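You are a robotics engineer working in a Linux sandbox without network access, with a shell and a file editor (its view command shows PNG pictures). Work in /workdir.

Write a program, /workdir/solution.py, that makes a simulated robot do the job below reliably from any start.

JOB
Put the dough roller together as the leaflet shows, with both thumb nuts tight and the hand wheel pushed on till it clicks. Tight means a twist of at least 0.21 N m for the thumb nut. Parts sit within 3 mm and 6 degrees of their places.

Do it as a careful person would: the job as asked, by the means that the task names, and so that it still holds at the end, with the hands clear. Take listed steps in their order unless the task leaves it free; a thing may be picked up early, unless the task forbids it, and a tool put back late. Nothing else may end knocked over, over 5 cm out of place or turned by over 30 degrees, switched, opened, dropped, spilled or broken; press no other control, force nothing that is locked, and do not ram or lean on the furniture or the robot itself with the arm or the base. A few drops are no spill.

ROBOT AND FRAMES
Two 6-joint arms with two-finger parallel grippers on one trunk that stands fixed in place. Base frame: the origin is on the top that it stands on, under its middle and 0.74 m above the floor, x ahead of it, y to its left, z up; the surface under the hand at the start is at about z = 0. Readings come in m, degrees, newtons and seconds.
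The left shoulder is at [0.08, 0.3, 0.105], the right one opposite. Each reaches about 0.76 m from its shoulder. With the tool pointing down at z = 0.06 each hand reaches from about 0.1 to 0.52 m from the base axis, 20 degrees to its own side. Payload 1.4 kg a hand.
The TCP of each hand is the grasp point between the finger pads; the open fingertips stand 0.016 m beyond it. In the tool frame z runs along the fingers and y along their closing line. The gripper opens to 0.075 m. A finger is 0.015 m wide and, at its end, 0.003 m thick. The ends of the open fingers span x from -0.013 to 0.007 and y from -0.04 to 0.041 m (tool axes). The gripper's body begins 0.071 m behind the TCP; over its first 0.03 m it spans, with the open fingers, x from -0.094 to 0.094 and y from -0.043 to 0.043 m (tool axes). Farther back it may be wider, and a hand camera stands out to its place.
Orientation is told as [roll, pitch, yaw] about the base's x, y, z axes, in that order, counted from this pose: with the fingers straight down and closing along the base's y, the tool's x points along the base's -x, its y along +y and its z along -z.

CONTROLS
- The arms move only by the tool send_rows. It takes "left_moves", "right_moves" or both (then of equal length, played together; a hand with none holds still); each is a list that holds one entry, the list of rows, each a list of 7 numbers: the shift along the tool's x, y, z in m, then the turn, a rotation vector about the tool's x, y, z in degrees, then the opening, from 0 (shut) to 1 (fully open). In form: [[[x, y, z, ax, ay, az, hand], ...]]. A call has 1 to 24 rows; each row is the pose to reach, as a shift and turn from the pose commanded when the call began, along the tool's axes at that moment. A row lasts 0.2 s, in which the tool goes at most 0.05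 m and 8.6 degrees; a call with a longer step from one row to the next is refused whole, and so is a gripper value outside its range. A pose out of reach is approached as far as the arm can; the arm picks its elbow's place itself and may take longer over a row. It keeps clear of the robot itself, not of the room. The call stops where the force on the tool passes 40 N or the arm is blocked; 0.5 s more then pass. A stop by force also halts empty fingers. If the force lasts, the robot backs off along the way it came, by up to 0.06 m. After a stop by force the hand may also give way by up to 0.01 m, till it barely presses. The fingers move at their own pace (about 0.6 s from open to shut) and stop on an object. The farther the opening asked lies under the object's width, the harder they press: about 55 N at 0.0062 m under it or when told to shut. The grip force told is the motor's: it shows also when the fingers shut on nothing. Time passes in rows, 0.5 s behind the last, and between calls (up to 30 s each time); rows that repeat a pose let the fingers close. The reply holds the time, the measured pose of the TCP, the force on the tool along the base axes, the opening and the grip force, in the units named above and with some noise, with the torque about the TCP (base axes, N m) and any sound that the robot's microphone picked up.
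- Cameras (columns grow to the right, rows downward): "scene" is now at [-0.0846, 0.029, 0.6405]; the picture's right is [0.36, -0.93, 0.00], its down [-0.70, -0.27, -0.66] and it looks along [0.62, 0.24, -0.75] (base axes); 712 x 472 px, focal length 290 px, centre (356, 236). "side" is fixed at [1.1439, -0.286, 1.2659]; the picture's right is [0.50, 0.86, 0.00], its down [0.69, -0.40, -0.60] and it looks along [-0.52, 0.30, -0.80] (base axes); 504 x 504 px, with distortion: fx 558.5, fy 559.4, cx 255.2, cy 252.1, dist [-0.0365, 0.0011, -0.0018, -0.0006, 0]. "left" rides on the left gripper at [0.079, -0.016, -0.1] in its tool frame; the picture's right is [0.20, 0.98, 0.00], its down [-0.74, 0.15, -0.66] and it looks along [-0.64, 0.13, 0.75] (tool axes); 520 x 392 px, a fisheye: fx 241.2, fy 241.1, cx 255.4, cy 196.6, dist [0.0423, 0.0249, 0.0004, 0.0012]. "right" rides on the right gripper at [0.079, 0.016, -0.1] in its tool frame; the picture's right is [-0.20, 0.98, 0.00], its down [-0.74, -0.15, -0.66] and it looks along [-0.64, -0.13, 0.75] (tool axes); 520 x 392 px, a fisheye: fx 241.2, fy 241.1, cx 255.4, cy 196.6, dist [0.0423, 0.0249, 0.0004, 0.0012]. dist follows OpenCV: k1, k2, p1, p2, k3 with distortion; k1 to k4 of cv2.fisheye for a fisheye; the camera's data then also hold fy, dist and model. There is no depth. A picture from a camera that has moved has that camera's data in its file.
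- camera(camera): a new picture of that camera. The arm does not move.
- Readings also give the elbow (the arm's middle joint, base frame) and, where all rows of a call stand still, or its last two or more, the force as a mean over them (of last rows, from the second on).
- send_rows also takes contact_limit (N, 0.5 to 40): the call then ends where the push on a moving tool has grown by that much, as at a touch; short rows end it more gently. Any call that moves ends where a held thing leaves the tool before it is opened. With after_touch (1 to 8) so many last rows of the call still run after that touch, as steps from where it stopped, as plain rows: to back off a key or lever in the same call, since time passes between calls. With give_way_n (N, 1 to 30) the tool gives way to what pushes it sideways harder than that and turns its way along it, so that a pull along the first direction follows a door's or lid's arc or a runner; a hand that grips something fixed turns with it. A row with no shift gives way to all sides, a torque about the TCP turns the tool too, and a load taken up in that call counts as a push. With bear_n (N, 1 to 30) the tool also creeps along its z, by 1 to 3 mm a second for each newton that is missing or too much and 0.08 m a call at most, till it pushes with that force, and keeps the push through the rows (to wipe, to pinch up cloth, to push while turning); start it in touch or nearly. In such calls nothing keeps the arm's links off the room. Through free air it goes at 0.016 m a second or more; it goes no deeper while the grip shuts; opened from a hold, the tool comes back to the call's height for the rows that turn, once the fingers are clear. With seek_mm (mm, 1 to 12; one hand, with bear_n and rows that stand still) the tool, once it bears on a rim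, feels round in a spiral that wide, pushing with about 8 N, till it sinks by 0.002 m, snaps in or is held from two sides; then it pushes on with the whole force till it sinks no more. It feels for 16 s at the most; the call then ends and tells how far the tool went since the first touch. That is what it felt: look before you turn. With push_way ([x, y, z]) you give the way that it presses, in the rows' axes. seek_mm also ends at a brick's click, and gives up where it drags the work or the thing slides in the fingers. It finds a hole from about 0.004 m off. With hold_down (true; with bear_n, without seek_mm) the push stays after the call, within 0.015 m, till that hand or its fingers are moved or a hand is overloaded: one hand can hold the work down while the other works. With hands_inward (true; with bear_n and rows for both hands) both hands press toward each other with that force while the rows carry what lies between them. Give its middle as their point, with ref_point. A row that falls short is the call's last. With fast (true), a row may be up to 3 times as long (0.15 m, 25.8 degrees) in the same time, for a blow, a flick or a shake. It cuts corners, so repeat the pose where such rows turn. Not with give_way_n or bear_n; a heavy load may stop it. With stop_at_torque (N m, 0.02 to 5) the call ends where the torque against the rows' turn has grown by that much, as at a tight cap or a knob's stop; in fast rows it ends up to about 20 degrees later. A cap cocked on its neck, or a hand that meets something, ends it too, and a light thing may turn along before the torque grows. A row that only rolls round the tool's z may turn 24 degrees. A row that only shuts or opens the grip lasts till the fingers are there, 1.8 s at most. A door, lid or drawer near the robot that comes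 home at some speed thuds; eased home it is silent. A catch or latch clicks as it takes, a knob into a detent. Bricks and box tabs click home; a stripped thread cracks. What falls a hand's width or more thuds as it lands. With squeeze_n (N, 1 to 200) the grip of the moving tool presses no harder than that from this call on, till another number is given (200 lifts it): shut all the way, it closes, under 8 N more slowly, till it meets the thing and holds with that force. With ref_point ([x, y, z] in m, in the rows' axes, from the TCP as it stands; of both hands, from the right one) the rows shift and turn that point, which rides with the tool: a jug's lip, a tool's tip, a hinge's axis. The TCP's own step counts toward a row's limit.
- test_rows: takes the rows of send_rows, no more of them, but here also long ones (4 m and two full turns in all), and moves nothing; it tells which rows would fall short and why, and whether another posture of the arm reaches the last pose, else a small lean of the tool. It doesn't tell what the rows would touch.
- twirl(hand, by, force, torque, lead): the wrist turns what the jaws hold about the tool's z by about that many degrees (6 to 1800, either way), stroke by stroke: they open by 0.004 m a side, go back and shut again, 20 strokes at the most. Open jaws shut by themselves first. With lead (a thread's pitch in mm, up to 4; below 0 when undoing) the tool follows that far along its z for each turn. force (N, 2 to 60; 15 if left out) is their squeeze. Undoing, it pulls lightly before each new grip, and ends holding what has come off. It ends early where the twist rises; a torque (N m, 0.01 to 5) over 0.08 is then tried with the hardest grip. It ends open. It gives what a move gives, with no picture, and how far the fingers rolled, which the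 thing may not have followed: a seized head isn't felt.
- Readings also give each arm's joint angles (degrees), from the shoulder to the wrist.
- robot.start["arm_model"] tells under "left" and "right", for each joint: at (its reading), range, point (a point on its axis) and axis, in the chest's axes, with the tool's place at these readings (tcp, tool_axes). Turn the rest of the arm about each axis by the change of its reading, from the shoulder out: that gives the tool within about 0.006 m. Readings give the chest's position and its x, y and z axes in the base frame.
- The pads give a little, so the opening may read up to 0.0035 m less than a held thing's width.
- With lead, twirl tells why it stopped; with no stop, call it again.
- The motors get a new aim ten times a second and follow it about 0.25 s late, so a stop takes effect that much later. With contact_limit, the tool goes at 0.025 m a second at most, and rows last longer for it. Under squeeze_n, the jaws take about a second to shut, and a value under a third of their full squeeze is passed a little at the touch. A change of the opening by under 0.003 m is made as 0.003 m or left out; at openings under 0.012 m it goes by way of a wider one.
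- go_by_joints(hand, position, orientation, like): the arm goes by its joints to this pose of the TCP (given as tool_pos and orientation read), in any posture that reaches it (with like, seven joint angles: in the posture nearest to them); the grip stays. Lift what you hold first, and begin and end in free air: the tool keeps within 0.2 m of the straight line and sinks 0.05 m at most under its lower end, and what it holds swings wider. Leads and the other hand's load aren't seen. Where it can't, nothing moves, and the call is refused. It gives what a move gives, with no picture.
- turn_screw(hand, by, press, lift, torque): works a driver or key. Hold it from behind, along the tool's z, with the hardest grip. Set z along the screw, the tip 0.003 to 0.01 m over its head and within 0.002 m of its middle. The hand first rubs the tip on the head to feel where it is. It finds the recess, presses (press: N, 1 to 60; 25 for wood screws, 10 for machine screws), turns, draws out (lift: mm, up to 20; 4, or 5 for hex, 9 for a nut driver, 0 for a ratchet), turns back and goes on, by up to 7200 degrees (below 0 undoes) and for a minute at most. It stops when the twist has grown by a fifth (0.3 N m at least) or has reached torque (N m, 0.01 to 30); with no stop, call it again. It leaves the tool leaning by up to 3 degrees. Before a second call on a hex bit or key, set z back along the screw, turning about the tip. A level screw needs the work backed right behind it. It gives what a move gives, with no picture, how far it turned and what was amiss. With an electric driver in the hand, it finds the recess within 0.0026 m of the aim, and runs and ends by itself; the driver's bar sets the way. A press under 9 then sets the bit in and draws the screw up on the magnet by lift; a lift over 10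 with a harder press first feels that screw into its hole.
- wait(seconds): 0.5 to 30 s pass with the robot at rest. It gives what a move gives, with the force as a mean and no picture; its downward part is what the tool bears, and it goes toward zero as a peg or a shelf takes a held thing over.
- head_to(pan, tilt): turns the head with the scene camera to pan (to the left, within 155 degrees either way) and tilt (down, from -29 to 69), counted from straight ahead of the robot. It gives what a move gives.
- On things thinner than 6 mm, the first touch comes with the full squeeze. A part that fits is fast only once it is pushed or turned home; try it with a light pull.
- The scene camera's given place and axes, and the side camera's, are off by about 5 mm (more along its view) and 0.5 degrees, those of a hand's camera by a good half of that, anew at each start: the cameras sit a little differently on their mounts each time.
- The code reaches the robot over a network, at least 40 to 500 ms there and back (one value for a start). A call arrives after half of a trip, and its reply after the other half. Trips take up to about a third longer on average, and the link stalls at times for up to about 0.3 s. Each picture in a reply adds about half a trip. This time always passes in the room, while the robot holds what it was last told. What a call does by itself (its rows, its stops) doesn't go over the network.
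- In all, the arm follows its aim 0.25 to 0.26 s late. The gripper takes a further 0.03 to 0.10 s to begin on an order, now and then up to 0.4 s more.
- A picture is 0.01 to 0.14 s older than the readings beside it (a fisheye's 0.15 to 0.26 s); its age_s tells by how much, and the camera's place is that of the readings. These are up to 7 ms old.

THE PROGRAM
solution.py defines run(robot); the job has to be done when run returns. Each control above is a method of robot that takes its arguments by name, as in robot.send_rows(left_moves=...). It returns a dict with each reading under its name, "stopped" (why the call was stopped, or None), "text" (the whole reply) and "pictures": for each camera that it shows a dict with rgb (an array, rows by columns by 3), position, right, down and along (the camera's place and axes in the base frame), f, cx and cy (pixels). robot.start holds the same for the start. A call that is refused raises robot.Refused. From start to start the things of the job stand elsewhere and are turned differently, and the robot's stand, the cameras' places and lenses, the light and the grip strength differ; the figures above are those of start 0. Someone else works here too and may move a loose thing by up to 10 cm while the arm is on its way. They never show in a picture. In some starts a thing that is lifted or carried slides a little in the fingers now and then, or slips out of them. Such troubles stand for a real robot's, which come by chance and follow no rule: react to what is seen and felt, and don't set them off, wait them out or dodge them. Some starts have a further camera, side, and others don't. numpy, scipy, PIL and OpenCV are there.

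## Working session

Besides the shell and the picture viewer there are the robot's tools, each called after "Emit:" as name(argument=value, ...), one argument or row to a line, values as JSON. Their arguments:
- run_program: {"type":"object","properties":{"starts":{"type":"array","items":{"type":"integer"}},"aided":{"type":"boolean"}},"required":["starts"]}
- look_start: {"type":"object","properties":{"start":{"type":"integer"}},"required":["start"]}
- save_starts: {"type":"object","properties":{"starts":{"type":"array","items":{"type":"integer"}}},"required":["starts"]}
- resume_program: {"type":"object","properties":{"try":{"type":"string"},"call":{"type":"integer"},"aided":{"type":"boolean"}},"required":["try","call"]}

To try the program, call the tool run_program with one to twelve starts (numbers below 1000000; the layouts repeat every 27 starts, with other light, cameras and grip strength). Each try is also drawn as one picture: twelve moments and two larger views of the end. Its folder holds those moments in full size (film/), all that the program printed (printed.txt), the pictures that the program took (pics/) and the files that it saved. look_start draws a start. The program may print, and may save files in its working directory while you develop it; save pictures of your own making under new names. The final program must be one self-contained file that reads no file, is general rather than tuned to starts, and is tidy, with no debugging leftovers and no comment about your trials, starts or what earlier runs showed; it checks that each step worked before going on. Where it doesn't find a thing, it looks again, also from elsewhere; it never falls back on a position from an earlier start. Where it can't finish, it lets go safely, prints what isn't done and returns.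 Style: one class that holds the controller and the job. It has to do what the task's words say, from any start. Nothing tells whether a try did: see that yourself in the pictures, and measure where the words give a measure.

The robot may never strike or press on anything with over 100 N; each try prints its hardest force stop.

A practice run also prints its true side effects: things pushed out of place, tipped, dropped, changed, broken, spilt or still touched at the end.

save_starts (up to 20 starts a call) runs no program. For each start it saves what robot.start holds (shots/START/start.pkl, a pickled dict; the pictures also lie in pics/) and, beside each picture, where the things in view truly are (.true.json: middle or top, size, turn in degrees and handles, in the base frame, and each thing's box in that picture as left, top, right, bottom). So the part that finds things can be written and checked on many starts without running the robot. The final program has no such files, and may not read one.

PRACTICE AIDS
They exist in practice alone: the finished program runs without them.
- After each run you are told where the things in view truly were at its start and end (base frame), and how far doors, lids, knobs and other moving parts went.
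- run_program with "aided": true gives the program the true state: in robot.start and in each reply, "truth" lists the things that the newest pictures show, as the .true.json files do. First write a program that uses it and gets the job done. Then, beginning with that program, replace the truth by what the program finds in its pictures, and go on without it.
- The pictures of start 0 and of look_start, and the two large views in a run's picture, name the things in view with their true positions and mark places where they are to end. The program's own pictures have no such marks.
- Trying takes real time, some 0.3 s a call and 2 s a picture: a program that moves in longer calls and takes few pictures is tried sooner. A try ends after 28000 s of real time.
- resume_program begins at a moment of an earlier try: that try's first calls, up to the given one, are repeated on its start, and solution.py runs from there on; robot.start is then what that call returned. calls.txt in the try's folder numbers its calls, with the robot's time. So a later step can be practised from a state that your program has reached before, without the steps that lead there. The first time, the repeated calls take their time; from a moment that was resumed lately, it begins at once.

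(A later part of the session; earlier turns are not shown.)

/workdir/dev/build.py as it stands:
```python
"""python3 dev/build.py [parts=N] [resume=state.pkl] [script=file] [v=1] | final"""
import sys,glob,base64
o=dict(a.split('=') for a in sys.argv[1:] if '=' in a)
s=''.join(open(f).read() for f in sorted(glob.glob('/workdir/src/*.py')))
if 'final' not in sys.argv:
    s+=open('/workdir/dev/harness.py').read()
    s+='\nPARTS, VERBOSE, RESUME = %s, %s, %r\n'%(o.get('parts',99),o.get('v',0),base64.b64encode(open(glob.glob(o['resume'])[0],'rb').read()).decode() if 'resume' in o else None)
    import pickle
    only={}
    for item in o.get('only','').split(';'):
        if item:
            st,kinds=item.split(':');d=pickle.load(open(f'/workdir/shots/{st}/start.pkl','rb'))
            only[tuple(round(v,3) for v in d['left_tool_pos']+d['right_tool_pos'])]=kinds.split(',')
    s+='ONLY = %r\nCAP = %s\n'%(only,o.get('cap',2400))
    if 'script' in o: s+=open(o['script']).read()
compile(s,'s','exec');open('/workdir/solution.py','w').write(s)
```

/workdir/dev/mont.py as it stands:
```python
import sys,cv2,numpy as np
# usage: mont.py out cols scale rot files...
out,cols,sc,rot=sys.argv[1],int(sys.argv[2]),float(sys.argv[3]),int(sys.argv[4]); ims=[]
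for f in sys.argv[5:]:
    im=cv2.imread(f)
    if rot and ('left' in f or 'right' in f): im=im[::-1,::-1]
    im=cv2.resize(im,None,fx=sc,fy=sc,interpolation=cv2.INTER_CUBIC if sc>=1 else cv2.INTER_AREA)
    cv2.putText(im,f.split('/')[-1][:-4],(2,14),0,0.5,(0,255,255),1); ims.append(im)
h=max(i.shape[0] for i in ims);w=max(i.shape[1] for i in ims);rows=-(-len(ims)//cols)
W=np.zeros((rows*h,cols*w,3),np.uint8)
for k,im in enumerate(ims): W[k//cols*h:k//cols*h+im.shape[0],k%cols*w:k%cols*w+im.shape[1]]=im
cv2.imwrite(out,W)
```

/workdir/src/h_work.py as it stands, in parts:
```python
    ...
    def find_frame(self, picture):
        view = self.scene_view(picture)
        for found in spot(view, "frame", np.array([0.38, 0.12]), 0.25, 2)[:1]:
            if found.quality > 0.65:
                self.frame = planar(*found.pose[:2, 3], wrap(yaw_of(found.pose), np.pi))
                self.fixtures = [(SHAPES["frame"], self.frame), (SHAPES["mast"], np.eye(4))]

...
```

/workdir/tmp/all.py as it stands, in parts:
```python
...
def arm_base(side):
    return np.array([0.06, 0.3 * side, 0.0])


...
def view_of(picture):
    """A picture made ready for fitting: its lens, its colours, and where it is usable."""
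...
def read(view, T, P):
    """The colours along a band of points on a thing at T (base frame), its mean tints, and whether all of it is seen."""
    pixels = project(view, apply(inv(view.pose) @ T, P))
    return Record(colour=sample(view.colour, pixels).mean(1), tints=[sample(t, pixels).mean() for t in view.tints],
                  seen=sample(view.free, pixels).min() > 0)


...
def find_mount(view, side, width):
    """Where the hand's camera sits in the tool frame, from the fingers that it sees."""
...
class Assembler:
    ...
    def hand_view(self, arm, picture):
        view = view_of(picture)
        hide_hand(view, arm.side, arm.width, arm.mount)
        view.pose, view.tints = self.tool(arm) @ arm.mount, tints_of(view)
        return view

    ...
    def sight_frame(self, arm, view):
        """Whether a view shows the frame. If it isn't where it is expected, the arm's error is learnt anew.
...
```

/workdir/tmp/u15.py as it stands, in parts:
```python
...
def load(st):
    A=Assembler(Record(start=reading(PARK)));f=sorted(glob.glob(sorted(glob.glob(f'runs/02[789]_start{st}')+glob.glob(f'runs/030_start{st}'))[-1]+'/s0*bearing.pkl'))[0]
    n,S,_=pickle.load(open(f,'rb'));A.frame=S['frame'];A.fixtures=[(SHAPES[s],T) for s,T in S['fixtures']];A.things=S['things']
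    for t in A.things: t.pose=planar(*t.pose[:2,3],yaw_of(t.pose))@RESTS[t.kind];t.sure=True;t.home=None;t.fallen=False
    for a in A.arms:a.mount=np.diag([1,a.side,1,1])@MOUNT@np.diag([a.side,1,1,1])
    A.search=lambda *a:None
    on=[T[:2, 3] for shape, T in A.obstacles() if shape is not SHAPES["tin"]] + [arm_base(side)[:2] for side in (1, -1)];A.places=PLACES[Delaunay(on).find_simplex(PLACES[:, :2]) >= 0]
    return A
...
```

```bash
cd /workdir && cat dev/harness.py; ls shots | tr '\n' ' '; ls runs | tail -70 | tr '\n' ' '
```

```text
# ================= dev harness
import pickle, base64, time, traceback, functools
np.set_printoptions(suppress=True, linewidth=200, precision=2)
MMDEG = np.array([1e3] * 3 + [180 / np.pi] * 3)
LOG = Record(calls=0, depth=0, view=None, drawn=[], t0=time.time(), parts=0, A=None, extra=None, texts=[], fits=[], plays=False, screwing=False, file=open('log.txt', 'w'))
COLS = [(0, 255, 0), (0, 255, 255), (255, 0, 255), (255, 255, 0)]


def say(*a):
    print("%4d" % LOG.calls + "  " * LOG.depth, *a, flush=True, file=LOG.file)
    if a[0] in ("END", "LOST", "STOPPED", "TEXT", "tighten", "HUNT", "PUSH"):
        print("%4d" % LOG.calls, *a, flush=True)


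class Counted:
    def __init__(self, robot):
        self.r, self.start, self.Refused = robot, robot.start, robot.Refused

    def __getattr__(self, name):
        def call(**k):
            out = getattr(self.r, name)(**k)
            LOG.calls += 1
            if out.get("clock", 0) > CAP:
                raise KeyboardInterrupt
            if out.get("stopped"):
                say("STOPPED", name, out["stopped"])
            if "out of reach" in out.get("text", ""):
                say("REACH", [l for l in out["text"].splitlines() if "out of reach" in l])
            for l in out.get("text", "").splitlines():
                if l.strip() and "joints allow" not in l and "out of reach" not in l and not l.startswith(("clock", "left_", "right_", "chest", "head pan", "stops so far", "hardest press")) and name != "camera" and not l.startswith("stopped"):
                    say("TEXT", name, l[:200])
                    LOG.texts.append(l)
            return out
        return call


def overlay(view, shape, T, col):
    if LOG.view is not view.rgb:
        LOG.view, LOG.im = view.rgb, cv2.resize(view.rgb, None, fx=2, fy=2, interpolation=cv2.INTER_CUBIC)
    P = edges_in(view, shape, T)[0]
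    if len(P):
        for u in (project(view, apply(T, P)) + .5) * 2 - .5:
            cv2.circle(LOG.im, (int(round(u[0])), int(round(u[1]))), 0, COLS[col], -1)
    cv2.imwrite("o%04d.jpg" % LOG.calls, (LOG.im[::-1, ::-1] if view.fisheye else LOG.im)[..., ::-1], [1, 88])


def traced(name, before=None, after=None):
    f = getattr(Assembler, name)

    def g(self, *a, **k):
        memo = before(self, *a, **k) if before else None
        LOG.depth += 1
        try:
            out = f(self, *a, **k)
        finally:
            LOG.depth -= 1
        if after:
            after(self, out, memo, *a, **k)
        return out
    setattr(Assembler, name, g)


def dump(A, tag):
    kinds = {id(s): k for k, s in SHAPES.items()}
    d = {k: v for k, v in vars(A).items() if k not in ("robot", "reply", "fixtures", "get_ready", "built")}
    d["fixtures"] = [(kinds.get(id(s)) or s, T) for s, T in A.fixtures]
    pickle.dump((LOG.calls, d, LOG.extra), open("s%04d_%s.pkl" % (LOG.calls, tag.replace(" ", "")), "wb"))


_fit = fit
def fit(*a, **k):
    LOG.fit = _fit(*a, **k)
    LOG.fits = LOG.fits[-30:] + [LOG.fit]
    return LOG.fit


_seek = seek
def seek(*a, **k):
    LOG.fit = _seek(*a, **k)
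    return LOG.fit


def force(A, arm):
    return "F %s w %.1f" % (np.round(A.reply[arm.name + "_ft_force"], 0), arm.width * 1e3)


def a_sight(A, out, memo, arm, view, shape, T, doubt, enough, support=25):
    kind = next((k for k, s in SHAPES.items() if s is shape), "built")
    if support > 25:
        if not LOG.fit.support:
            return
        kind += "-afresh"
    say("sight", arm.name, kind, "q %.2f n %d" % (LOG.fit.quality, LOG.fit.support), None if out is None else gap(T, out) * MMDEG,
        "err", np.degrees(arm.error[:6]), arm.error[6:8] * 1e3, arm.error[8:] * MMDEG)
    overlay(view, shape, inv(view.pose) @ (T if out is None else out), 2 * (out is None))


def a_held(A, out, memo, arm, view):
    say("held", "q %.2f n %d" % (LOG.fit.quality, LOG.fit.support), gap(memo, arm.held.grip) * MMDEG)
    overlay(Record(**vars(view) | {"free": view.whole}), SHAPES[arm.held.kind], inv(arm.mount) @ arm.held.grip, 1)


DATA, DOWN4 = [], pose(DOWN)
def a_play(A, out, memo, arm, *a, **k):
    DATA.append((LOG.calls, arm.side, arm.held and arm.held.kind, arm.held and arm.held.grip, memo, arm.q, arm.aim, A.reply[arm.name + "_ft_force"], A.reply[arm.name + "_torque"]))
    if LOG.plays:
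        say("step", "yaw %.1f" % np.degrees(yaw_of(A.tool(arm) @ DOWN4)), force(A, arm), A.reply[arm.name + "_grip_force"], A.reply[arm.name + "_torque"], np.degrees(arm.aim - arm.q))
traced("play", lambda A, arm, *a, **k: arm.q, a_play)


def a_follow(A, out, memo, arm, path, *a, **k):
    if VERBOSE:
        say("follow", arm.name, len(path), "moved", np.degrees(path[-1] - memo), "miss", np.degrees(arm.q - path[-1]), force(A, arm))


def b_part(A, kind, seat):
    LOG.extra = None
    dump(A, kind)
    if LOG.parts >= PARTS:
        raise KeyboardInterrupt
    LOG.parts += 1
    say("=====", kind, seat[:3, 3] * 1e3, "clock", A.reply["clock"], "real %.0f" % (time.time() - LOG.t0))


def b_pick(A, p):
    say("pick", p.arm.name, p.thing.kind, "at", p.thing.pose[:3, 3] * 1e3, "yaw %.0f" % np.degrees(yaw_of(p.thing.pose)), "merit %.2f" % p.merit,
        "z", p.grasp[:3, 2], "up", p.thing.pose[2, :3], "stop", None if p.last else (p.goal[:2, 3], p.goal[2, :3]))


def b_put(A, arm, seat):
    LOG.extra = (arm.name, seat)
    dump(A, "put")
    say("put_in")


def a_down(A, out, memo, arm, seat):
    say("let_down", out, "at", gap(A.frame @ seat, A.tool(arm) @ arm.held.grip) * MMDEG if arm.held else None, force(A, arm))


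traced("sight", None, a_sight)
traced("sight_held", lambda A, arm, view: arm.held.grip, a_held)
traced("follow", lambda A, arm, *a, **k: arm.q, a_follow)
traced("fit_part", b_part)
traced("pick", b_pick, lambda A, out, m, p: say("picked", out, force(A, p.arm)))
traced("put_in", b_put, lambda A, out, m, *a: say("put", out))
def b_inspect(A, *a):
    LOG.fits = []
def a_inspect(A, out, memo, arm, thing, seat, heights, *a):
    fits = LOG.fits[-len(heights):]
    best = max(fits, key=lambda f: f.quality + 0.1 * (f is fits[0]))
    say("inspect", thing.kind, "q", np.array([f.quality for f in fits]), "n %d" % best.support, None if out is None else gap(seat, out) * MMDEG)
    overlay(LOG.last, SHAPES[thing.kind], best.pose, 1)
traced("inspect", b_inspect, a_inspect)
traced("hand_view", None, lambda A, out, *a: setattr(LOG, "last", out))
traced("wiggle", lambda A, arm, seat, h: say("wiggle from", gap(A.frame @ seat, A.tool(arm) @ arm.held.grip) * MMDEG, force(A, arm)))
traced("check", None, lambda A, out, m, *a: say("check", out))
traced("shove", lambda A, t, r: say("shove", t.pose[:2, 3] * 1e3), lambda A, out, m, *a: say("pulled", out))
traced("travel", None, lambda A, out, m, arm, goal: out or say("TRAVEL FAILED", np.degrees(goal), np.degrees(arm.q)))
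traced("put_down", lambda A, *a: say("put_down"))
traced("let_go", lambda A, *a: say("let_go"))
traced("let_down", lambda A, arm, seat: say("let_down from", gap(A.frame @ seat, A.tool(arm) @ arm.held.grip) * MMDEG), a_down)
traced("trim", lambda A, arm, T, point, *a: gap(A.tool(arm) @ shift(point), T @ shift(point)) * MMDEG,
       lambda A, out, m, arm, T, point, *a: say("trim", out, m, "->", gap(A.tool(arm) @ shift(point), T @ shift(point)) * MMDEG))
traced("route", None, lambda A, out, m, arm, goal: say("route", arm.name, len(out), "to", np.degrees(goal).round(0)))
traced("survey", lambda A, *a, **k: len(A.things), lambda A, out, n, *a, **k: n != len(A.things) and say("known", " ".join("%s(%d,%d)" % (t.kind[:5], *t.pose[:2, 3] * 1e3) for t in A.things)))
traced("search", lambda A, kinds: say("search", kinds[:2]), lambda A, out, m, kinds: say("missing", {k: A.missing([k]) for k in kinds if A.missing([k])}))
traced("find_tins", None, lambda A, *a: say("tins", [(T[:2, 3] * 1e3).round() for s, T in A.fixtures if s is SHAPES["tin"]]))
traced("mind_grip", lambda A, arm: arm.held and arm.width < arm.held.width - GRIP_PLAY and say("LOST", arm.held.kind, "w %.1f" % (arm.width * 1e3), "at", A.tool(arm)[:3, 3] * 1e3))
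traced("look_at", lambda A, t: say("look_at", t.kind, t.pose[:3, 3] * 1e3))
traced("hunt", lambda A, t: say("HUNT", t.kind, t.pose[:3, 3] * 1e3))
traced("push", lambda A, t, p, f: say("PUSH", t.kind, p * 1e3))
traced("confirm", None, lambda A, out, m, arm, t: say("confirm", out, t.kind, t.sure, t.pose[:3, 3] * 1e3, "up", t.pose[2, :3]))
traced("choose", lambda A, *a: time.process_time(), lambda A, out, m, *a: say("chose merit %.1f reach %.1f in %.1f s" % (out.merit, out.reach, time.process_time() - m)))
traced("stroke", None, lambda A, out, m, arm, nut: say("stroke", arm.name, len(out) * STROKE_STEP, out[0][:3, 2] if len(out) else None))
traced("tighten", lambda A, *a: (dump(A, "tighten"), setattr(LOG, "plays", True)), lambda A, out, m, *a: (say("tighten", out), setattr(LOG, "plays", False)))
traced("press", lambda A, arm, f: A.tool(arm), lambda A, out, m, arm, f: say("press", f, "moved", gap(m, A.tool(arm)) * MMDEG, A.snapped))
traced("relax", lambda A, arm: LOG.screwing and say("turned", force(A, arm), A.reply[arm.name + "_grip_force"], A.reply[arm.name + "_torque"], np.degrees(arm.aim - arm.q)))
traced("screw", lambda A, *a: (dump(A, "screw"), setattr(LOG, "screwing", True)), lambda A, *a: setattr(LOG, "screwing", False))
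traced("push_on", lambda A, *a: dump(A, "push"))

_fit_part, _screw, _push = Assembler.fit_part, Assembler.screw, Assembler.push_on
SEEN = {}
def d_fit_part(A, kind, seat):
    n = SEEN[kind] = SEEN.get(kind, -1) + 1
    done = [t for t in A.fitted if t.kind == kind]
    if n < len(done):
        return done[n]
    if A.only is None or kind.split()[0] in A.only:
        return _fit_part(A, kind, seat)
    return Record(pose=shift(-5 * Z), done=True)
def d_after(f):
    def g(A, thing, seat):
        global TWIST
        if thing is not None and not getattr(thing, "done", False):
            if A.only and "strip" in A.only and SEEN["nut"] == 1:
                TWIST = 1.2
            out = f(A, thing, seat)
            thing.done = True
            return out
        return 0
    return g
Assembler.fit_part, Assembler.screw, Assembler.push_on = d_fit_part, d_after(_screw), d_after(_push)


def run(robot):
    A = LOG.A = Assembler(Counted(robot))
    A.only = None
    if ONLY and "left_tool_pos" in robot.start:
        here = np.r_[robot.start["left_tool_pos"], robot.start["right_tool_pos"]]
        key = min(ONLY, key=lambda k: norm(here - k))
        A.only = ONLY[key] if norm(here - key) < 0.002 else None
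        say("only", A.only)
    try:
        if RESUME:
            LOG.calls, d, extra = pickle.loads(base64.b64decode(RESUME))
            d["fixtures"] = [(SHAPES[s] if isinstance(s, str) else s, T) for s, T in d["fixtures"]]
            vars(A).update(d)
            A.get_ready = lambda: None
            if "left_tool_pos" in robot.start:
                A.take(robot.start)
            else:
                A.take(A.robot.wait(seconds=0.5))
            script(A, extra)
        else:
            A.work()
    except KeyboardInterrupt:
        say("dev stop")
    except Exception:
        traceback.print_exc(file=__import__("sys").stdout)
    LOG.extra = None
    dump(A, "end")
    pickle.dump(DATA, open("data.pkl", "wb"))
    say("END fitted", len(A.fitted), "clock", A.reply["clock"], "real %.0f" % (time.time() - LOG.t0))


def script(A, extra):
    if extra:
        arm = next(a for a in A.arms if a.name == extra[0])
        thing = arm.held
        A.put_in(arm, extra[1]) and A.check(arm, thing, extra[1], 0.55)
    A.work()
0 1 10 11 12 13 14 145 15 16 17 18 19 2 20 21 22 23 24 25 26 27 28 29 3 30 31 32 33 34 35 36 37 38 39 4 5 6 7 8 9 033_start74 033_start75 033_start76 033_start77 034_start63 035_start63 036_start78 036_start79 036_start80 036_start81 036_start82 036_start83 036_start84 036_start85 036_start86 036_start88 037_start100 037_start104 037_start106 037_start107 037_start115 037_start134 037_start87 037_start89 037_start91 037_start94 037_start96 037_start98 038_start108 038_start109 038_start110 038_start111 038_start112 038_start113 038_start117 038_start119 038_start120 038_start122 038_start131 038_start133 039_start113 040_start113 041_start113 042_start113 043_start113 044_start113 045_start135 045_start136 045_start137 045_start138 045_start139 045_start140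 045_start141 045_start142 045_start143 045_start150 045_start154 045_start161 046_start144 046_start145 046_start146 046_start147 046_start148 046_start149 046_start151 046_start152 046_start153 046_start155 046_start156 046_start157 
```

```bash
cd /workdir && cat > tmp/c8.py <<'EOF'
exec(open('dev/fake.py').read())
_seek=seek
def seek(*a,**k):
    global F;F=_seek(*a,**k);return F
for st in list(range(40))+[145]:
    d=pickle.load(open(f'shots/{st}/start.pkl','rb'))
    A=Assembler(Record(start=d));A.find_frame(d['pictures']['scene']);out='%3d'%st
    if A.frame is None: print(st,'no frame');continue
    for arm in A.arms:
        arm.mount=find_mount(view_of(d['pictures'][arm.name]),arm.side,arm.width)
        ok=A.sight_frame(arm,A.hand_view(arm,d['pictures'][arm.name]))
        out+=' | %s %d q %.2f n %4d %s'%(arm.name[0],ok,F.quality,F.support,np.degrees(arm.error[:6]).round(1))
    x,y,_=A.frame[:3,3]-arm_base(-1)
    print(out,'head %.0f dist %.2f'%(np.degrees(np.arctan2(y,x)),np.hypot(x,y)))
EOF
time python3 tmp/c8.py
```

```text
  0 | l 1 q 0.79 n 1636 [ 0.8 -0.7  0.2 -3.8 -1.4  0.1] | r 0 q 0.12 n   54 [0. 0. 0. 0. 0. 0.] head 59 dist 0.66
  1 | l 1 q 0.66 n 1141 [-0.1 -0.1 -0.5 -1.   0.1 -0.2] | r 0 q 0.73 n   45 [0. 0. 0. 0. 0. 0.] head 54 dist 0.59
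  2 | l 1 q 0.80 n 1133 [ 0.5 -0.4  0.  -1.5  1.  -1.9] | r 0 q 0.66 n    8 [0. 0. 0. 0. 0. 0.] head 64 dist 0.62
  3 | l 1 q 0.83 n 1150 [-0.2 -0.3 -0.5 -1.4 -0.6  0.9] | r 0 q 0.81 n    5 [0. 0. 0. 0. 0. 0.] head 56 dist 0.61
  4 | l 1 q 0.85 n 1591 [ 0.6  0.6 -0.4  3.1 -1.3 -3.1] | r 0 q 0.75 n   59 [0. 0. 0. 0. 0. 0.] head 55 dist 0.59
  5 | l 1 q 0.79 n 1044 [ 1.1 -0.6  0.2 -1.5  0.8 -3.7] | r 0 q 0.08 n   72 [0. 0. 0. 0. 0. 0.] head 65 dist 0.61
  6 | l 1 q 0.83 n 1045 [-0.8 -0.4  0.3  1.4  2.4 -2.1] | r 0 q 0.76 n  202 [0. 0. 0. 0. 0. 0.] head 49 dist 0.56
  7 | l 1 q 0.90 n  997 [-0.3  0.6 -0.5  1.9  0.1  1.3] | r 0 q 0.78 n  316 [0. 0. 0. 0. 0. 0.] head 46 dist 0.55
  8 | l 1 q 0.86 n  962 [-0.2  0.1 -0.7 -0.3  2.   1.7] | r 0 q 0.58 n  199 [0. 0. 0. 0. 0. 0.] head 45 dist 0.55
  9 | l 1 q 0.78 n 1368 [-0.5 -0.9  0.7 -0.7  0.3 -0.2] | r 0 q 0.91 n   59 [0. 0. 0. 0. 0. 0.] head 54 dist 0.58
 10 | l 1 q 0.76 n 1228 [ 1.7  0.7 -1.1  2.7 -3.   0.4] | r 0 q 0.77 n   37 [0. 0. 0. 0. 0. 0.] head 52 dist 0.58
 11 | l 1 q 0.85 n 1549 [-0.1 -0.5  0.3 -0.5 -1.7  3.1] | r 0 q 0.39 n    4 [0. 0. 0. 0. 0. 0.] head 62 dist 0.63
 12 | l 1 q 0.82 n 1775 [-1.  -0.8  0.3 -3.1  0.6 -1.6] | r 0 q 0.23 n   48 [0. 0. 0. 0. 0. 0.] head 58 dist 0.62
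 13 | l 1 q 0.87 n  963 [ 0.2  0.6 -0.8  1.   1.4  0.2] | r 0 q 0.81 n  308 [0. 0. 0. 0. 0. 0.] head 45 dist 0.54
 14 | l 1 q 0.84 n 1620 [-1.   0.3 -0.5  1.1  0.8  1.2] | r 0 q 0.13 n   44 [0. 0. 0. 0. 0. 0.] head 62 dist 0.63
 15 | l 1 q 0.78 n 1576 [ 0.7  0.5 -0.7  1.6 -3.   0.7] | r 0 q 0.99 n   51 [0. 0. 0. 0. 0. 0.] head 52 dist 0.64
 16 | l 1 q 0.91 n 1183 [-0.   0.1 -0.4  0.6 -0.8  0.6] | r 0 q 0.66 n  197 [0. 0. 0. 0. 0. 0.] head 48 dist 0.55
 17 | l 1 q 0.85 n  978 [ 0.2 -0.2  0.2  0.2 -0.4 -0.9] | r 0 q 0.75 n  349 [0. 0. 0. 0. 0. 0.] head 46 dist 0.51
 18 | l 1 q 0.79 n 1223 [ 1.1 -1.1  0.3 -2.1 -1.9 -0.7] | r 0 q 0.74 n   93 [0. 0. 0. 0. 0. 0.] head 50 dist 0.58
 19 | l 1 q 0.85 n 1102 [ 0.8 -0.5  0.1 -1.9 -1.5 -2.2] | r 0 q 0.64 n  114 [0. 0. 0. 0. 0. 0.] head 49 dist 0.53
 20 | l 1 q 0.89 n  982 [ 0.7  0.  -0.3  0.4 -0.8  1.7] | r 0 q 0.80 n  337 [0. 0. 0. 0. 0. 0.] head 46 dist 0.53
 21 | l 1 q 0.79 n 1284 [ 2.3 -0.9  0.1 -1.  -2.9 -0.8] | r 0 q 0.69 n   75 [0. 0. 0. 0. 0. 0.] head 52 dist 0.59
 22 | l 1 q 0.83 n 1521 [ 1.6 -0.2  0.1 -0.1 -0.2 -2.3] | r 0 q 0.73 n   41 [0. 0. 0. 0. 0. 0.] head 53 dist 0.54
 23 | l 1 q 0.77 n 1377 [ 0.5 -0.7  0.2 -1.9  2.1 -1.4] | r 0 q 0.72 n   12 [0. 0. 0. 0. 0. 0.] head 56 dist 0.62
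 24 | l 1 q 0.75 n 1536 [-0.5  1.3 -1.2  4.9 -0.1  3.7] | r 0 q 0.23 n   40 [0. 0. 0. 0. 0. 0.] head 60 dist 0.59
 25 | l 1 q 0.82 n 1040 [ 0.6  0.5 -0.7  1.4 -1.4 -0.5] | r 0 q 0.85 n  180 [0. 0. 0. 0. 0. 0.] head 51 dist 0.54
 26 | l 1 q 0.75 n  759 [-1.1  0.8 -1.   2.   1.5  4.1] | r 0 q 0.70 n  118 [0. 0. 0. 0. 0. 0.] head 54 dist 0.48
 27 | l 1 q 0.75 n 1555 [ 0.8 -0.7  0.2 -3.8 -1.3 -0.1] | r 0 q 0.00 n    0 [0. 0. 0. 0. 0. 0.] head 59 dist 0.66
 28 | l 1 q 0.85 n 1451 [ 0.6  0.2 -0.6 -1.  -0.   0.3] | r 0 q 0.72 n   39 [0. 0. 0. 0. 0. 0.] head 55 dist 0.60
 29 | l 1 q 0.82 n 1143 [ 0.4 -0.3 -0.1 -1.7  0.9 -2. ] | r 0 q 0.59 n   13 [0. 0. 0. 0. 0. 0.] head 63 dist 0.62
 30 | l 1 q 0.77 n 1097 [-1.1 -0.6  0.2 -1.1 -0.5  0.2] | r 0 q 0.78 n    4 [0. 0. 0. 0. 0. 0.] head 56 dist 0.60
 31 | l 1 q 0.84 n 1526 [ 1.4  0.5 -0.3  3.1 -1.4 -2.7] | r 0 q 0.87 n   71 [0. 0. 0. 0. 0. 0.] head 55 dist 0.60
 32 | l 1 q 0.77 n 1076 [ 0.6 -0.5  0.2 -1.4  0.8 -4.2] | r 0 q 0.22 n   53 [0. 0. 0. 0. 0. 0.] head 65 dist 0.61
 33 | l 1 q 0.88 n 1052 [ 0.7 -0.2  0.2  1.2  1.9 -0.4] | r 0 q 0.64 n  126 [0. 0. 0. 0. 0. 0.] head 50 dist 0.57
 34 | l 1 q 0.91 n 1051 [-0.8  0.4 -0.4  1.8 -0.1  0.9] | r 0 q 0.79 n  293 [0. 0. 0. 0. 0. 0.] head 46 dist 0.55
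 35 | l 1 q 0.84 n  918 [ 0.   0.1 -0.5 -0.3  2.   1. ] | r 0 q 0.56 n  187 [0. 0. 0. 0. 0. 0.] head 45 dist 0.55
 36 | l 1 q 0.85 n 1292 [ 0.2 -0.2 -0.1 -0.9  0.5 -0. ] | r 0 q 0.82 n   46 [0. 0. 0. 0. 0. 0.] head 53 dist 0.60
 37 | l 1 q 0.82 n 1298 [ 1.4  0.9 -1.1  2.2 -3.2  0.3] | r 0 q 0.78 n   47 [0. 0. 0. 0. 0. 0.] head 51 dist 0.58
 38 | l 1 q 0.78 n 1443 [ 0.3  0.2 -0.6 -0.3 -1.5  3.7] | r 0 q 0.35 n   33 [0. 0. 0. 0. 0. 0.] head 61 dist 0.64
 39 | l 1 q 0.80 n 1732 [ 1.3 -0.8  0.3 -3.2  0.7  0.2] | r 0 q 0.25 n   43 [0. 0. 0. 0. 0. 0.] head 58 dist 0.64
145 | l 1 q 0.80 n 1272 [ 1.3  0.6 -0.6  2.2 -3.1  0.6] | r 0 q 0.81 n   55 [0. 0. 0. 0. 0. 0.] head 52 dist 0.57
real	0m37.634s
user	0m36.009s
sys	0m1.438s
```

```bash
cd /workdir && cp solution.py tmp/solution_046.py && python3 dev/build.py cap=4200 parts=0
```

```text
(no output)
```

Emit:
run_program(
  starts=[145,64,0,15,2,26,1,32],
)

```text
start 145: the program ran to its end; ended at 35 s after 14 calls; force stops 0; side effects: none; picture: runs/048_start145/film.png
truly, at the start (base frame, m): 
truly, at the end (base frame, m):

start 64: the program ran to its end; ended at 32 s after 14 calls; force stops 0; side effects: none; picture: runs/048_start64/film.png
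truly, at the start (base frame, m): 
truly, at the end (base frame, m):

start 0: the program ran to its end; ended at 51 s after 18 calls; force stops 0; side effects: none; picture: runs/048_start0/film.png
truly, at the start (base frame, m): 
truly, at the end (base frame, m):

start 15: the program ran to its end; ended at 37 s after 14 calls; force stops 0; side effects: none; picture: runs/048_start15/film.png
truly, at the start (base frame, m): 
truly, at the end (base frame, m):

start 2: the program ran to its end; ended at 52 s after 19 calls; force stops 0; side effects: none; picture: runs/048_start2/film.png
truly, at the start (base frame, m): 
truly, at the end (base frame, m):

start 26: the program ran to its end; ended at 39 s after 15 calls; force stops 0; side effects: none; picture: runs/048_start26/film.png
truly, at the start (base frame, m): 
truly, at the end (base frame, m):

start 1: the program ran to its end; ended at 53 s after 20 calls; force stops 0; side effects: none; picture: runs/048_start1/film.png
truly, at the start (base frame, m): 
truly, at the end (base frame, m):

start 32: the program ran to its end; ended at 60 s after 20 calls; force stops 0; side effects: none; picture: runs/048_start32/film.png
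truly, at the start (base frame, m): 
truly, at the end (base frame, m):
```

```bash
cd /workdir; for s in 145 64 0 15 2 26 1 32; do echo == $s; grep -E "sight|route|missing|TRAVEL|STOP" runs/048_start$s/log.txt | cut -c1-190; done
```

```text
== 145
   0 sight left frame-afresh q 0.80 n 1272 [ 0.28 -0.3   0.49 -0.04 -0.05  0.06] err [ 1.25  0.6  -0.65  2.23 -3.14  0.61] [7.15 5.06] [-0.5   0.34 -0.34  0.16  0.13  0.01]
   1 route left 1 to [ -1. -15.  95.  82.   0.   0.]
   2 sight right frame-afresh q 0.82 n 56 None err [0. 0. 0. 0. 0. 0.] [0. 0.] [0. 0. 0. 0. 0. 0.]
   3 route right 1 to [  1. -15.  95.  82.   0.   0.]
   4   route left 1 to [100.  20.  62.  80.   0.   0.]
   5   route right 1 to [ 52. -15.  95.  82.   0.   0.]
   7 sight right frame-afresh q 0.71 n 654 [ 0.89  0.52  0.24  0.01 -0.   -0.01] err [ 1.75  0.08 -0.4  -0.73 -0.45 -1.37] [-2.56  4.48] [-0.19  0.33 -0.14  0.07  0.03 -0.06]
   7     route right 1 to [-130.   20.   62.   80.    0.    0.]
   9     route left 1 to [145.  45.  25.  80.   0.   0.]
  14 missing {}
== 64
   0 sight left frame-afresh q 0.76 n 1166 [-0.06 -0.04 -0.5   0.    0.    0.07] err [ 0.39  0.08 -0.15  2.64 -2.99 -0.41] [1.43 0.58] [-0.1   0.04 -0.18  0.11  0.05 -0.02]
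   1 route left 1 to [ -1. -15.  95.  82.   0.   0.]
   2 sight right frame-afresh q 0.77 n 55 None err [0. 0. 0. 0. 0. 0.] [0. 0.] [0. 0. 0. 0. 0. 0.]
   3 route right 1 to [  1. -15.  95.  82.   0.   0.]
   4   route left 1 to [100.  20.  62.  80.   0.   0.]
   5   route right 1 to [ 52. -15.  95.  82.   0.   0.]
   7 sight right frame-afresh q 0.80 n 801 [ 0.71  1.04  0.51  0.01 -0.   -0.01] err [ 1.98 -0.59  0.37 -0.67 -0.51 -1.91] [-6.2  -0.51] [ 0.37  0.32  0.22  0.07 -0.08 -0.08]
   7     route right 1 to [-130.   20.   62.   80.    0.    0.]
   9     route left 1 to [145.  45.  25.  80.   0.   0.]
  14 missing {}
== 0
   0 sight left frame-afresh q 0.79 n 1636 [ 0.22  0.11 -0.19  0.04 -0.01 -0.05] err [ 0.8  -0.75  0.22 -3.76 -1.4   0.12] [-7.73  2.09] [ 0.53  0.15  0.29  0.07 -0.15 -0.  ]
   1 route left 1 to [ -1. -15.  95.  82.   0.   0.]
   2 sight right frame-afresh q 0.11 n 82 None err [0. 0. 0. 0. 0. 0.] [0. 0.] [0. 0. 0. 0. 0. 0.]
   3 route right 1 to [  1. -15.  95.  82.   0.   0.]
   4   route left 1 to [100.  20.  62.  80.   0.   0.]
   5   route right 1 to [ 59. -15.  95.  82.   0.   0.]
   7 sight right frame-afresh q 0.71 n 514 [ 0.11  1.41 -0.83 -0.01 -0.    0.04] err [-0.92  0.97 -0.06  1.5  -2.3   0.63] [3.23 3.73] [-0.39 -0.06 -0.13  0.07  0.1   0.02]
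   7     route right 1 to [-130.   20.   62.   80.    0.    0.]
   9     route left 1 to [145.  45.  25.  80.   0.   0.]
  14     route left 1 to [-80.  45.  25.  80.   0.   0.]
  18 missing {}
== 15
   0 sight left frame-afresh q 0.78 n 1575 [ 0.17 -0.16  0.16 -0.02 -0.03  0.03] err [ 0.67  0.47 -0.72  1.63 -2.96  0.67] [9.54 3.5 ] [-0.77  0.21 -0.35  0.13  0.18  0.01]
   1 route left 1 to [ -1. -15.  95.  82.   0.   0.]
   2 sight right frame-afresh q 0.99 n 51 None err [0. 0. 0. 0. 0. 0.] [0. 0.] [0. 0. 0. 0. 0. 0.]
   3 route right 1 to [  1. -15.  95.  82.   0.   0.]
   4   route left 1 to [100.  20.  62.  80.   0.   0.]
   5   route right 1 to [ 52. -15.  95.  82.   0.   0.]
   7 sight right frame-afresh q 0.77 n 586 [ 0.03 -0.04 -0.04 -0.   -0.   -0.  ] err [-0.96  0.19 -0.35 -0.13  0.11 -0.86] [ 6.35 -2.09] [-0.21 -0.43 -0.16 -0.07  0.04 -0.01]
   7     route right 1 to [-130.   20.   62.   80.    0.    0.]
   9     route left 1 to [145.  45.  25.  80.   0.   0.]
  14 missing {}
== 2
   0 sight left frame-afresh q 0.80 n 1128 [ 0.16 -0.27 -0.12 -0.02 -0.01  0.02] err [ 0.51 -0.42  0.01 -1.53  0.99 -1.87] [-3.15 -1.29] [ 0.22 -0.09  0.08 -0.05 -0.06 -0.06]
   1 route left 1 to [ -1. -15.  95.  82.   0.   0.]
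   2 sight right frame-afresh q 0.26 n 11 None err [0. 0. 0. 0. 0. 0.] [0. 0.] [0. 0. 0. 0. 0. 0.]
   3 route right 1 to [  1. -15.  95.  82.   0.   0.]
   4   route left 1 to [100.  20.  62.  80.   0.   0.]
   5   route right 1 to [ 64. -15.  95.  82.   0.   0.]
   7 sight right frame-afresh q 0.76 n 661 [-0.15 -0.07 -0.15 -0.01  0.01  0.  ] err [ 0.24 -0.16 -0.31  0.14  0.58  1.35] [-3.29  1.92] [-0.06  0.26 -0.13  0.02  0.01  0.03]
   7     route right 1 to [-130.   20.   62.   80.    0.    0.]
   9     route left 1 to [145.  45.  25.  80.   0.   0.]
  14     route left 2 to [-80.  45.  25.  80.   0.   0.]
  19 missing {}
== 26
   0 sight left frame-afresh q 0.75 n 757 [-0.68 -0.16  0.16 -0.04  0.04 -0.02] err [-1.1   0.83 -0.95  2.    1.49  4.07] [14.21  2.73] [-0.98  0.17 -0.52 -0.02  0.23  0.13]
   1 route left 1 to [ -1. -15.  95.  82.   0.   0.]
   2 sight right frame-afresh q 0.69 n 118 None err [0. 0. 0. 0. 0. 0.] [0. 0.] [0. 0. 0. 0. 0. 0.]
   3 route right 1 to [  1. -15.  95.  82.   0.   0.]
   4   route left 1 to [100.  20.  62.  80.   0.   0.]
   5   route right 1 to [ 54. -15.  95.  82.   0.   0.]
   7 sight right frame-afresh q 0.69 n 776 [ 0.61  0.4   0.26  0.04  0.02 -0.04] err [-1.4   1.02 -0.06  1.76  1.48  0.09] [ 8.7  -0.05] [-0.42 -0.49 -0.14 -0.13  0.11  0.02]
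   7     route right 1 to [-130.   20.   62.   80.    0.    0.]
   9     route left 1 to [145.  45.  25.  80.   0.   0.]
  10     route left 1 to [145.  45.  25.  80.   0.   0.]
  15 missing {}
== 1
   0 sight left frame-afresh q 0.61 n 1054 None err [0. 0. 0. 0. 0. 0.] [0. 0.] [0. 0. 0. 0. 0. 0.]
   1 route left 1 to [ -1. -15.  95.  82.   0.   0.]
   2 sight right frame-afresh q 0.75 n 46 None err [0. 0. 0. 0. 0. 0.] [0. 0.] [0. 0. 0. 0. 0. 0.]
   3 route right 1 to [  1. -15.  95.  82.   0.   0.]
   4   route right 1 to [-100.   20.   62.   80.    0.    0.]
   5   route left 1 to [-19. -15.  95.  82.   0.   0.]
   7 sight left frame-afresh q 0.80 n 1182 [ 0.09 -0.04 -0.19  0.    0.    0.  ] err [ 0.14  0.13 -0.73 -0.73  0.28 -0.04] [ 3.27 -0.75] [-0.33  0.02 -0.28 -0.01  0.06 -0.  ]
   7   route left 1 to [100.  20.  62.  80.   0.   0.]
   8   route right 1 to [ 54. -15.  95.  82.   0.   0.]
  11 sight right frame-afresh q 0.77 n 565 [ 2.24  1.5   1.23  0.02 -0.01 -0.04] err [-2.76  0.69 -0.12  1.14  1.59  3.31] [ 6.81 -0.42] [-0.31 -0.39 -0.14 -0.11  0.08  0.13]
  11     route right 1 to [-130.   20.   62.   80.    0.    0.]
  13     route left 1 to [145.  45.  25.  80.   0.   0.]
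  14     route left 1 to [145.  45.  25.  80.   0.   0.]
  15     route left 1 to [145.  45.  25.  80.   0.   0.]
  20 missing {}
== 32
   0 sight left frame-afresh q 0.77 n 1078 [-0.16 -0.38  0.03 -0.05 -0.02  0.01] err [ 0.64 -0.53  0.21 -1.45  0.78 -4.19] [-5.68 -4.09] [ 0.39 -0.28  0.18 -0.07 -0.1  -0.13]
   1 route left 1 to [ -1. -15.  95.  82.   0.   0.]
   2 sight right frame-afresh q 0.30 n 40 None err [0. 0. 0. 0. 0. 0.] [0. 0.] [0. 0. 0. 0. 0. 0.]
   3 route right 1 to [  1. -15.  95.  82.   0.   0.]
   4   route left 1 to [100.  20.  62.  80.   0.   0.]
   5   route right 1 to [ 65. -15.  95.  82.   0.   0.]
   7 sight right frame-afresh q 0.81 n 678 [ 0.33  0.48 -0.35 -0.   -0.01  0.01] err [-0.39  0.29  0.34  1.66 -0.67  0.66] [-0.35  0.09] [0.02 0.02 0.06 0.03 0.01 0.02]
   7     route right 1 to [-130.   20.   62.   80.    0.    0.]
   9     route left 1 to [145.  45.  25.  80.   0.   0.]
  10     route left 1 to [145.  45.  25.  80.   0.   0.]
  15     route left 2 to [-80.  45.  25.  80.   0.   0.]
  20 missing {}
```

```bash
cd /workdir && for L in 1 26 0 10 15 2 5; do echo layout $L; for r in runs/03[2-8]_start* runs/045_start*; do s=${r##*start}; if [ $((s%27)) = $L ] && [ -f $r/log.txt ]; then grep "sight right" $r/log.txt | grep -v None | tail -1 | sed 's/.*err/err/' | cut -c1-70 | sed "s|^|$r |"; fi; done; done; python3 dev/mont.py tmp/m.jpg 2 0.8 0 runs/048_start1/o0011.jpg runs/048_start26/o0007.jpg
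```

```text
layout 1
runs/032_start55 err [-0.55  0.3   0.21  1.25  1.69  5.5 ] [-0.07 -2.83] [-1.43 -0.01 -
runs/036_start82 err [-0.99  1.06 -0.89  1.33  2.26  4.61] [12.39 -0.19] [-0.89  0.08  
runs/038_start109 err [ 0.3   0.76 -0.52  1.6   1.58  5.92] [12.62 -5.08] [-1.27  0.85 -
runs/045_start136 err [0.32 0.48 0.19 1.32 1.54 5.51] [12.55 -5.22] [-2.87  0.95 -1.96 -
layout 26
runs/036_start80 err [-0.44  0.27 -0.07  1.68  1.74  1.07] [14.25 -2.61] [ 0.28 -0.1   
runs/037_start107 err [-0.48  0.68  0.24  1.86  1.96  0.73] [ 6.68 -7.39] [-2.1   2.46 -
runs/037_start134 err [-0.05  0.64  0.37  1.63  1.93  0.59] [ 9.55 -8.03] [-1.9   1.88 -
runs/045_start161 err [-0.36  0.69  0.27  1.84  1.91  0.79] [5.72 0.46] [-1.72  2.11 -1.
layout 0
runs/032_start54 err [ 0.06  0.38 -0.25  2.85 -1.35  1.75] [4.48 1.11] [-0.08 -0.57  0.
runs/036_start81 err [-0.1   0.35  0.28  2.12 -1.98  0.92] [10.94  4.19] [-0.12 -0.14 -
runs/038_start108 err [ 0.59  0.27 -0.09  2.68 -1.17  1.29] [1.1  3.53] [-0.31  0.06 -0.
runs/045_start135 err [-0.69  0.02  0.03  3.19  0.28  1.3 ] [4.9  1.44] [-0.22  0.3  -0.
layout 10
runs/033_start64 err [-1.21  0.    0.7  -2.95  1.38 -2.14] [-12.81  -1.7 ] [ 1.98  1.76
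runs/037_start91 err [-0.33  0.28 -0.09 -1.36  0.22 -3.8 ] [-4.81 -0.15] [-0.34  2.29 -
layout 15
runs/033_start69 err [-0.21 -0.12  0.11  0.27 -0.07  1.28] [-4.95 -4.39] [-0.8   1.4  -
runs/037_start96 err [ 0.19 -0.01 -0.04  0.23 -0.29  1.26] [-6.28 -4.92] [-0.73  1.95 -
runs/045_start150 err [ 0.51  0.38 -0.49  0.22 -0.21  1.15] [ 7.42 -1.94] [-0.25  1.57 -
layout 2
runs/032_start56 err [ 1.03  0.71 -0.84  0.99  0.73  1.07] [ 1.3  -0.11] [ 0.04  0.   -
runs/036_start83 err [-0.07  0.6  -0.4  -0.54  1.39 -0.35] [-0.18 -0.17] [ 0.72 -0.49 -
runs/038_start110 err [-0.18 -0.13  0.6  -0.72  0.67  0.51] [ 0.36 -1.88] [ 0.12  0.13 -
runs/045_start137 err [ 0.09  0.42 -0.25 -0.24  0.7   0.64] [0.33 0.33] [-1.46  1.7  -1.
layout 5
runs/032_start59 err [-0.05  0.38  0.25  1.8  -0.27  0.95] [ 2.13 -5.73] [-1.46 -0.7  -
runs/036_start86 err [-0.27  0.46 -0.03  1.56 -0.16  0.53] [6.29 3.23] [ 0.08 -0.06 -0.
runs/038_start113 err [ 0.75  0.55  0.13  2.67 -0.94  2.06] [13.89  4.45] [ 2.09 -4.89 -
runs/045_start140 err [ 0.4   0.28  0.37  2.15 -0.18  1.01] [ 1.79 -5.34] [-2.41  0.21 -
```

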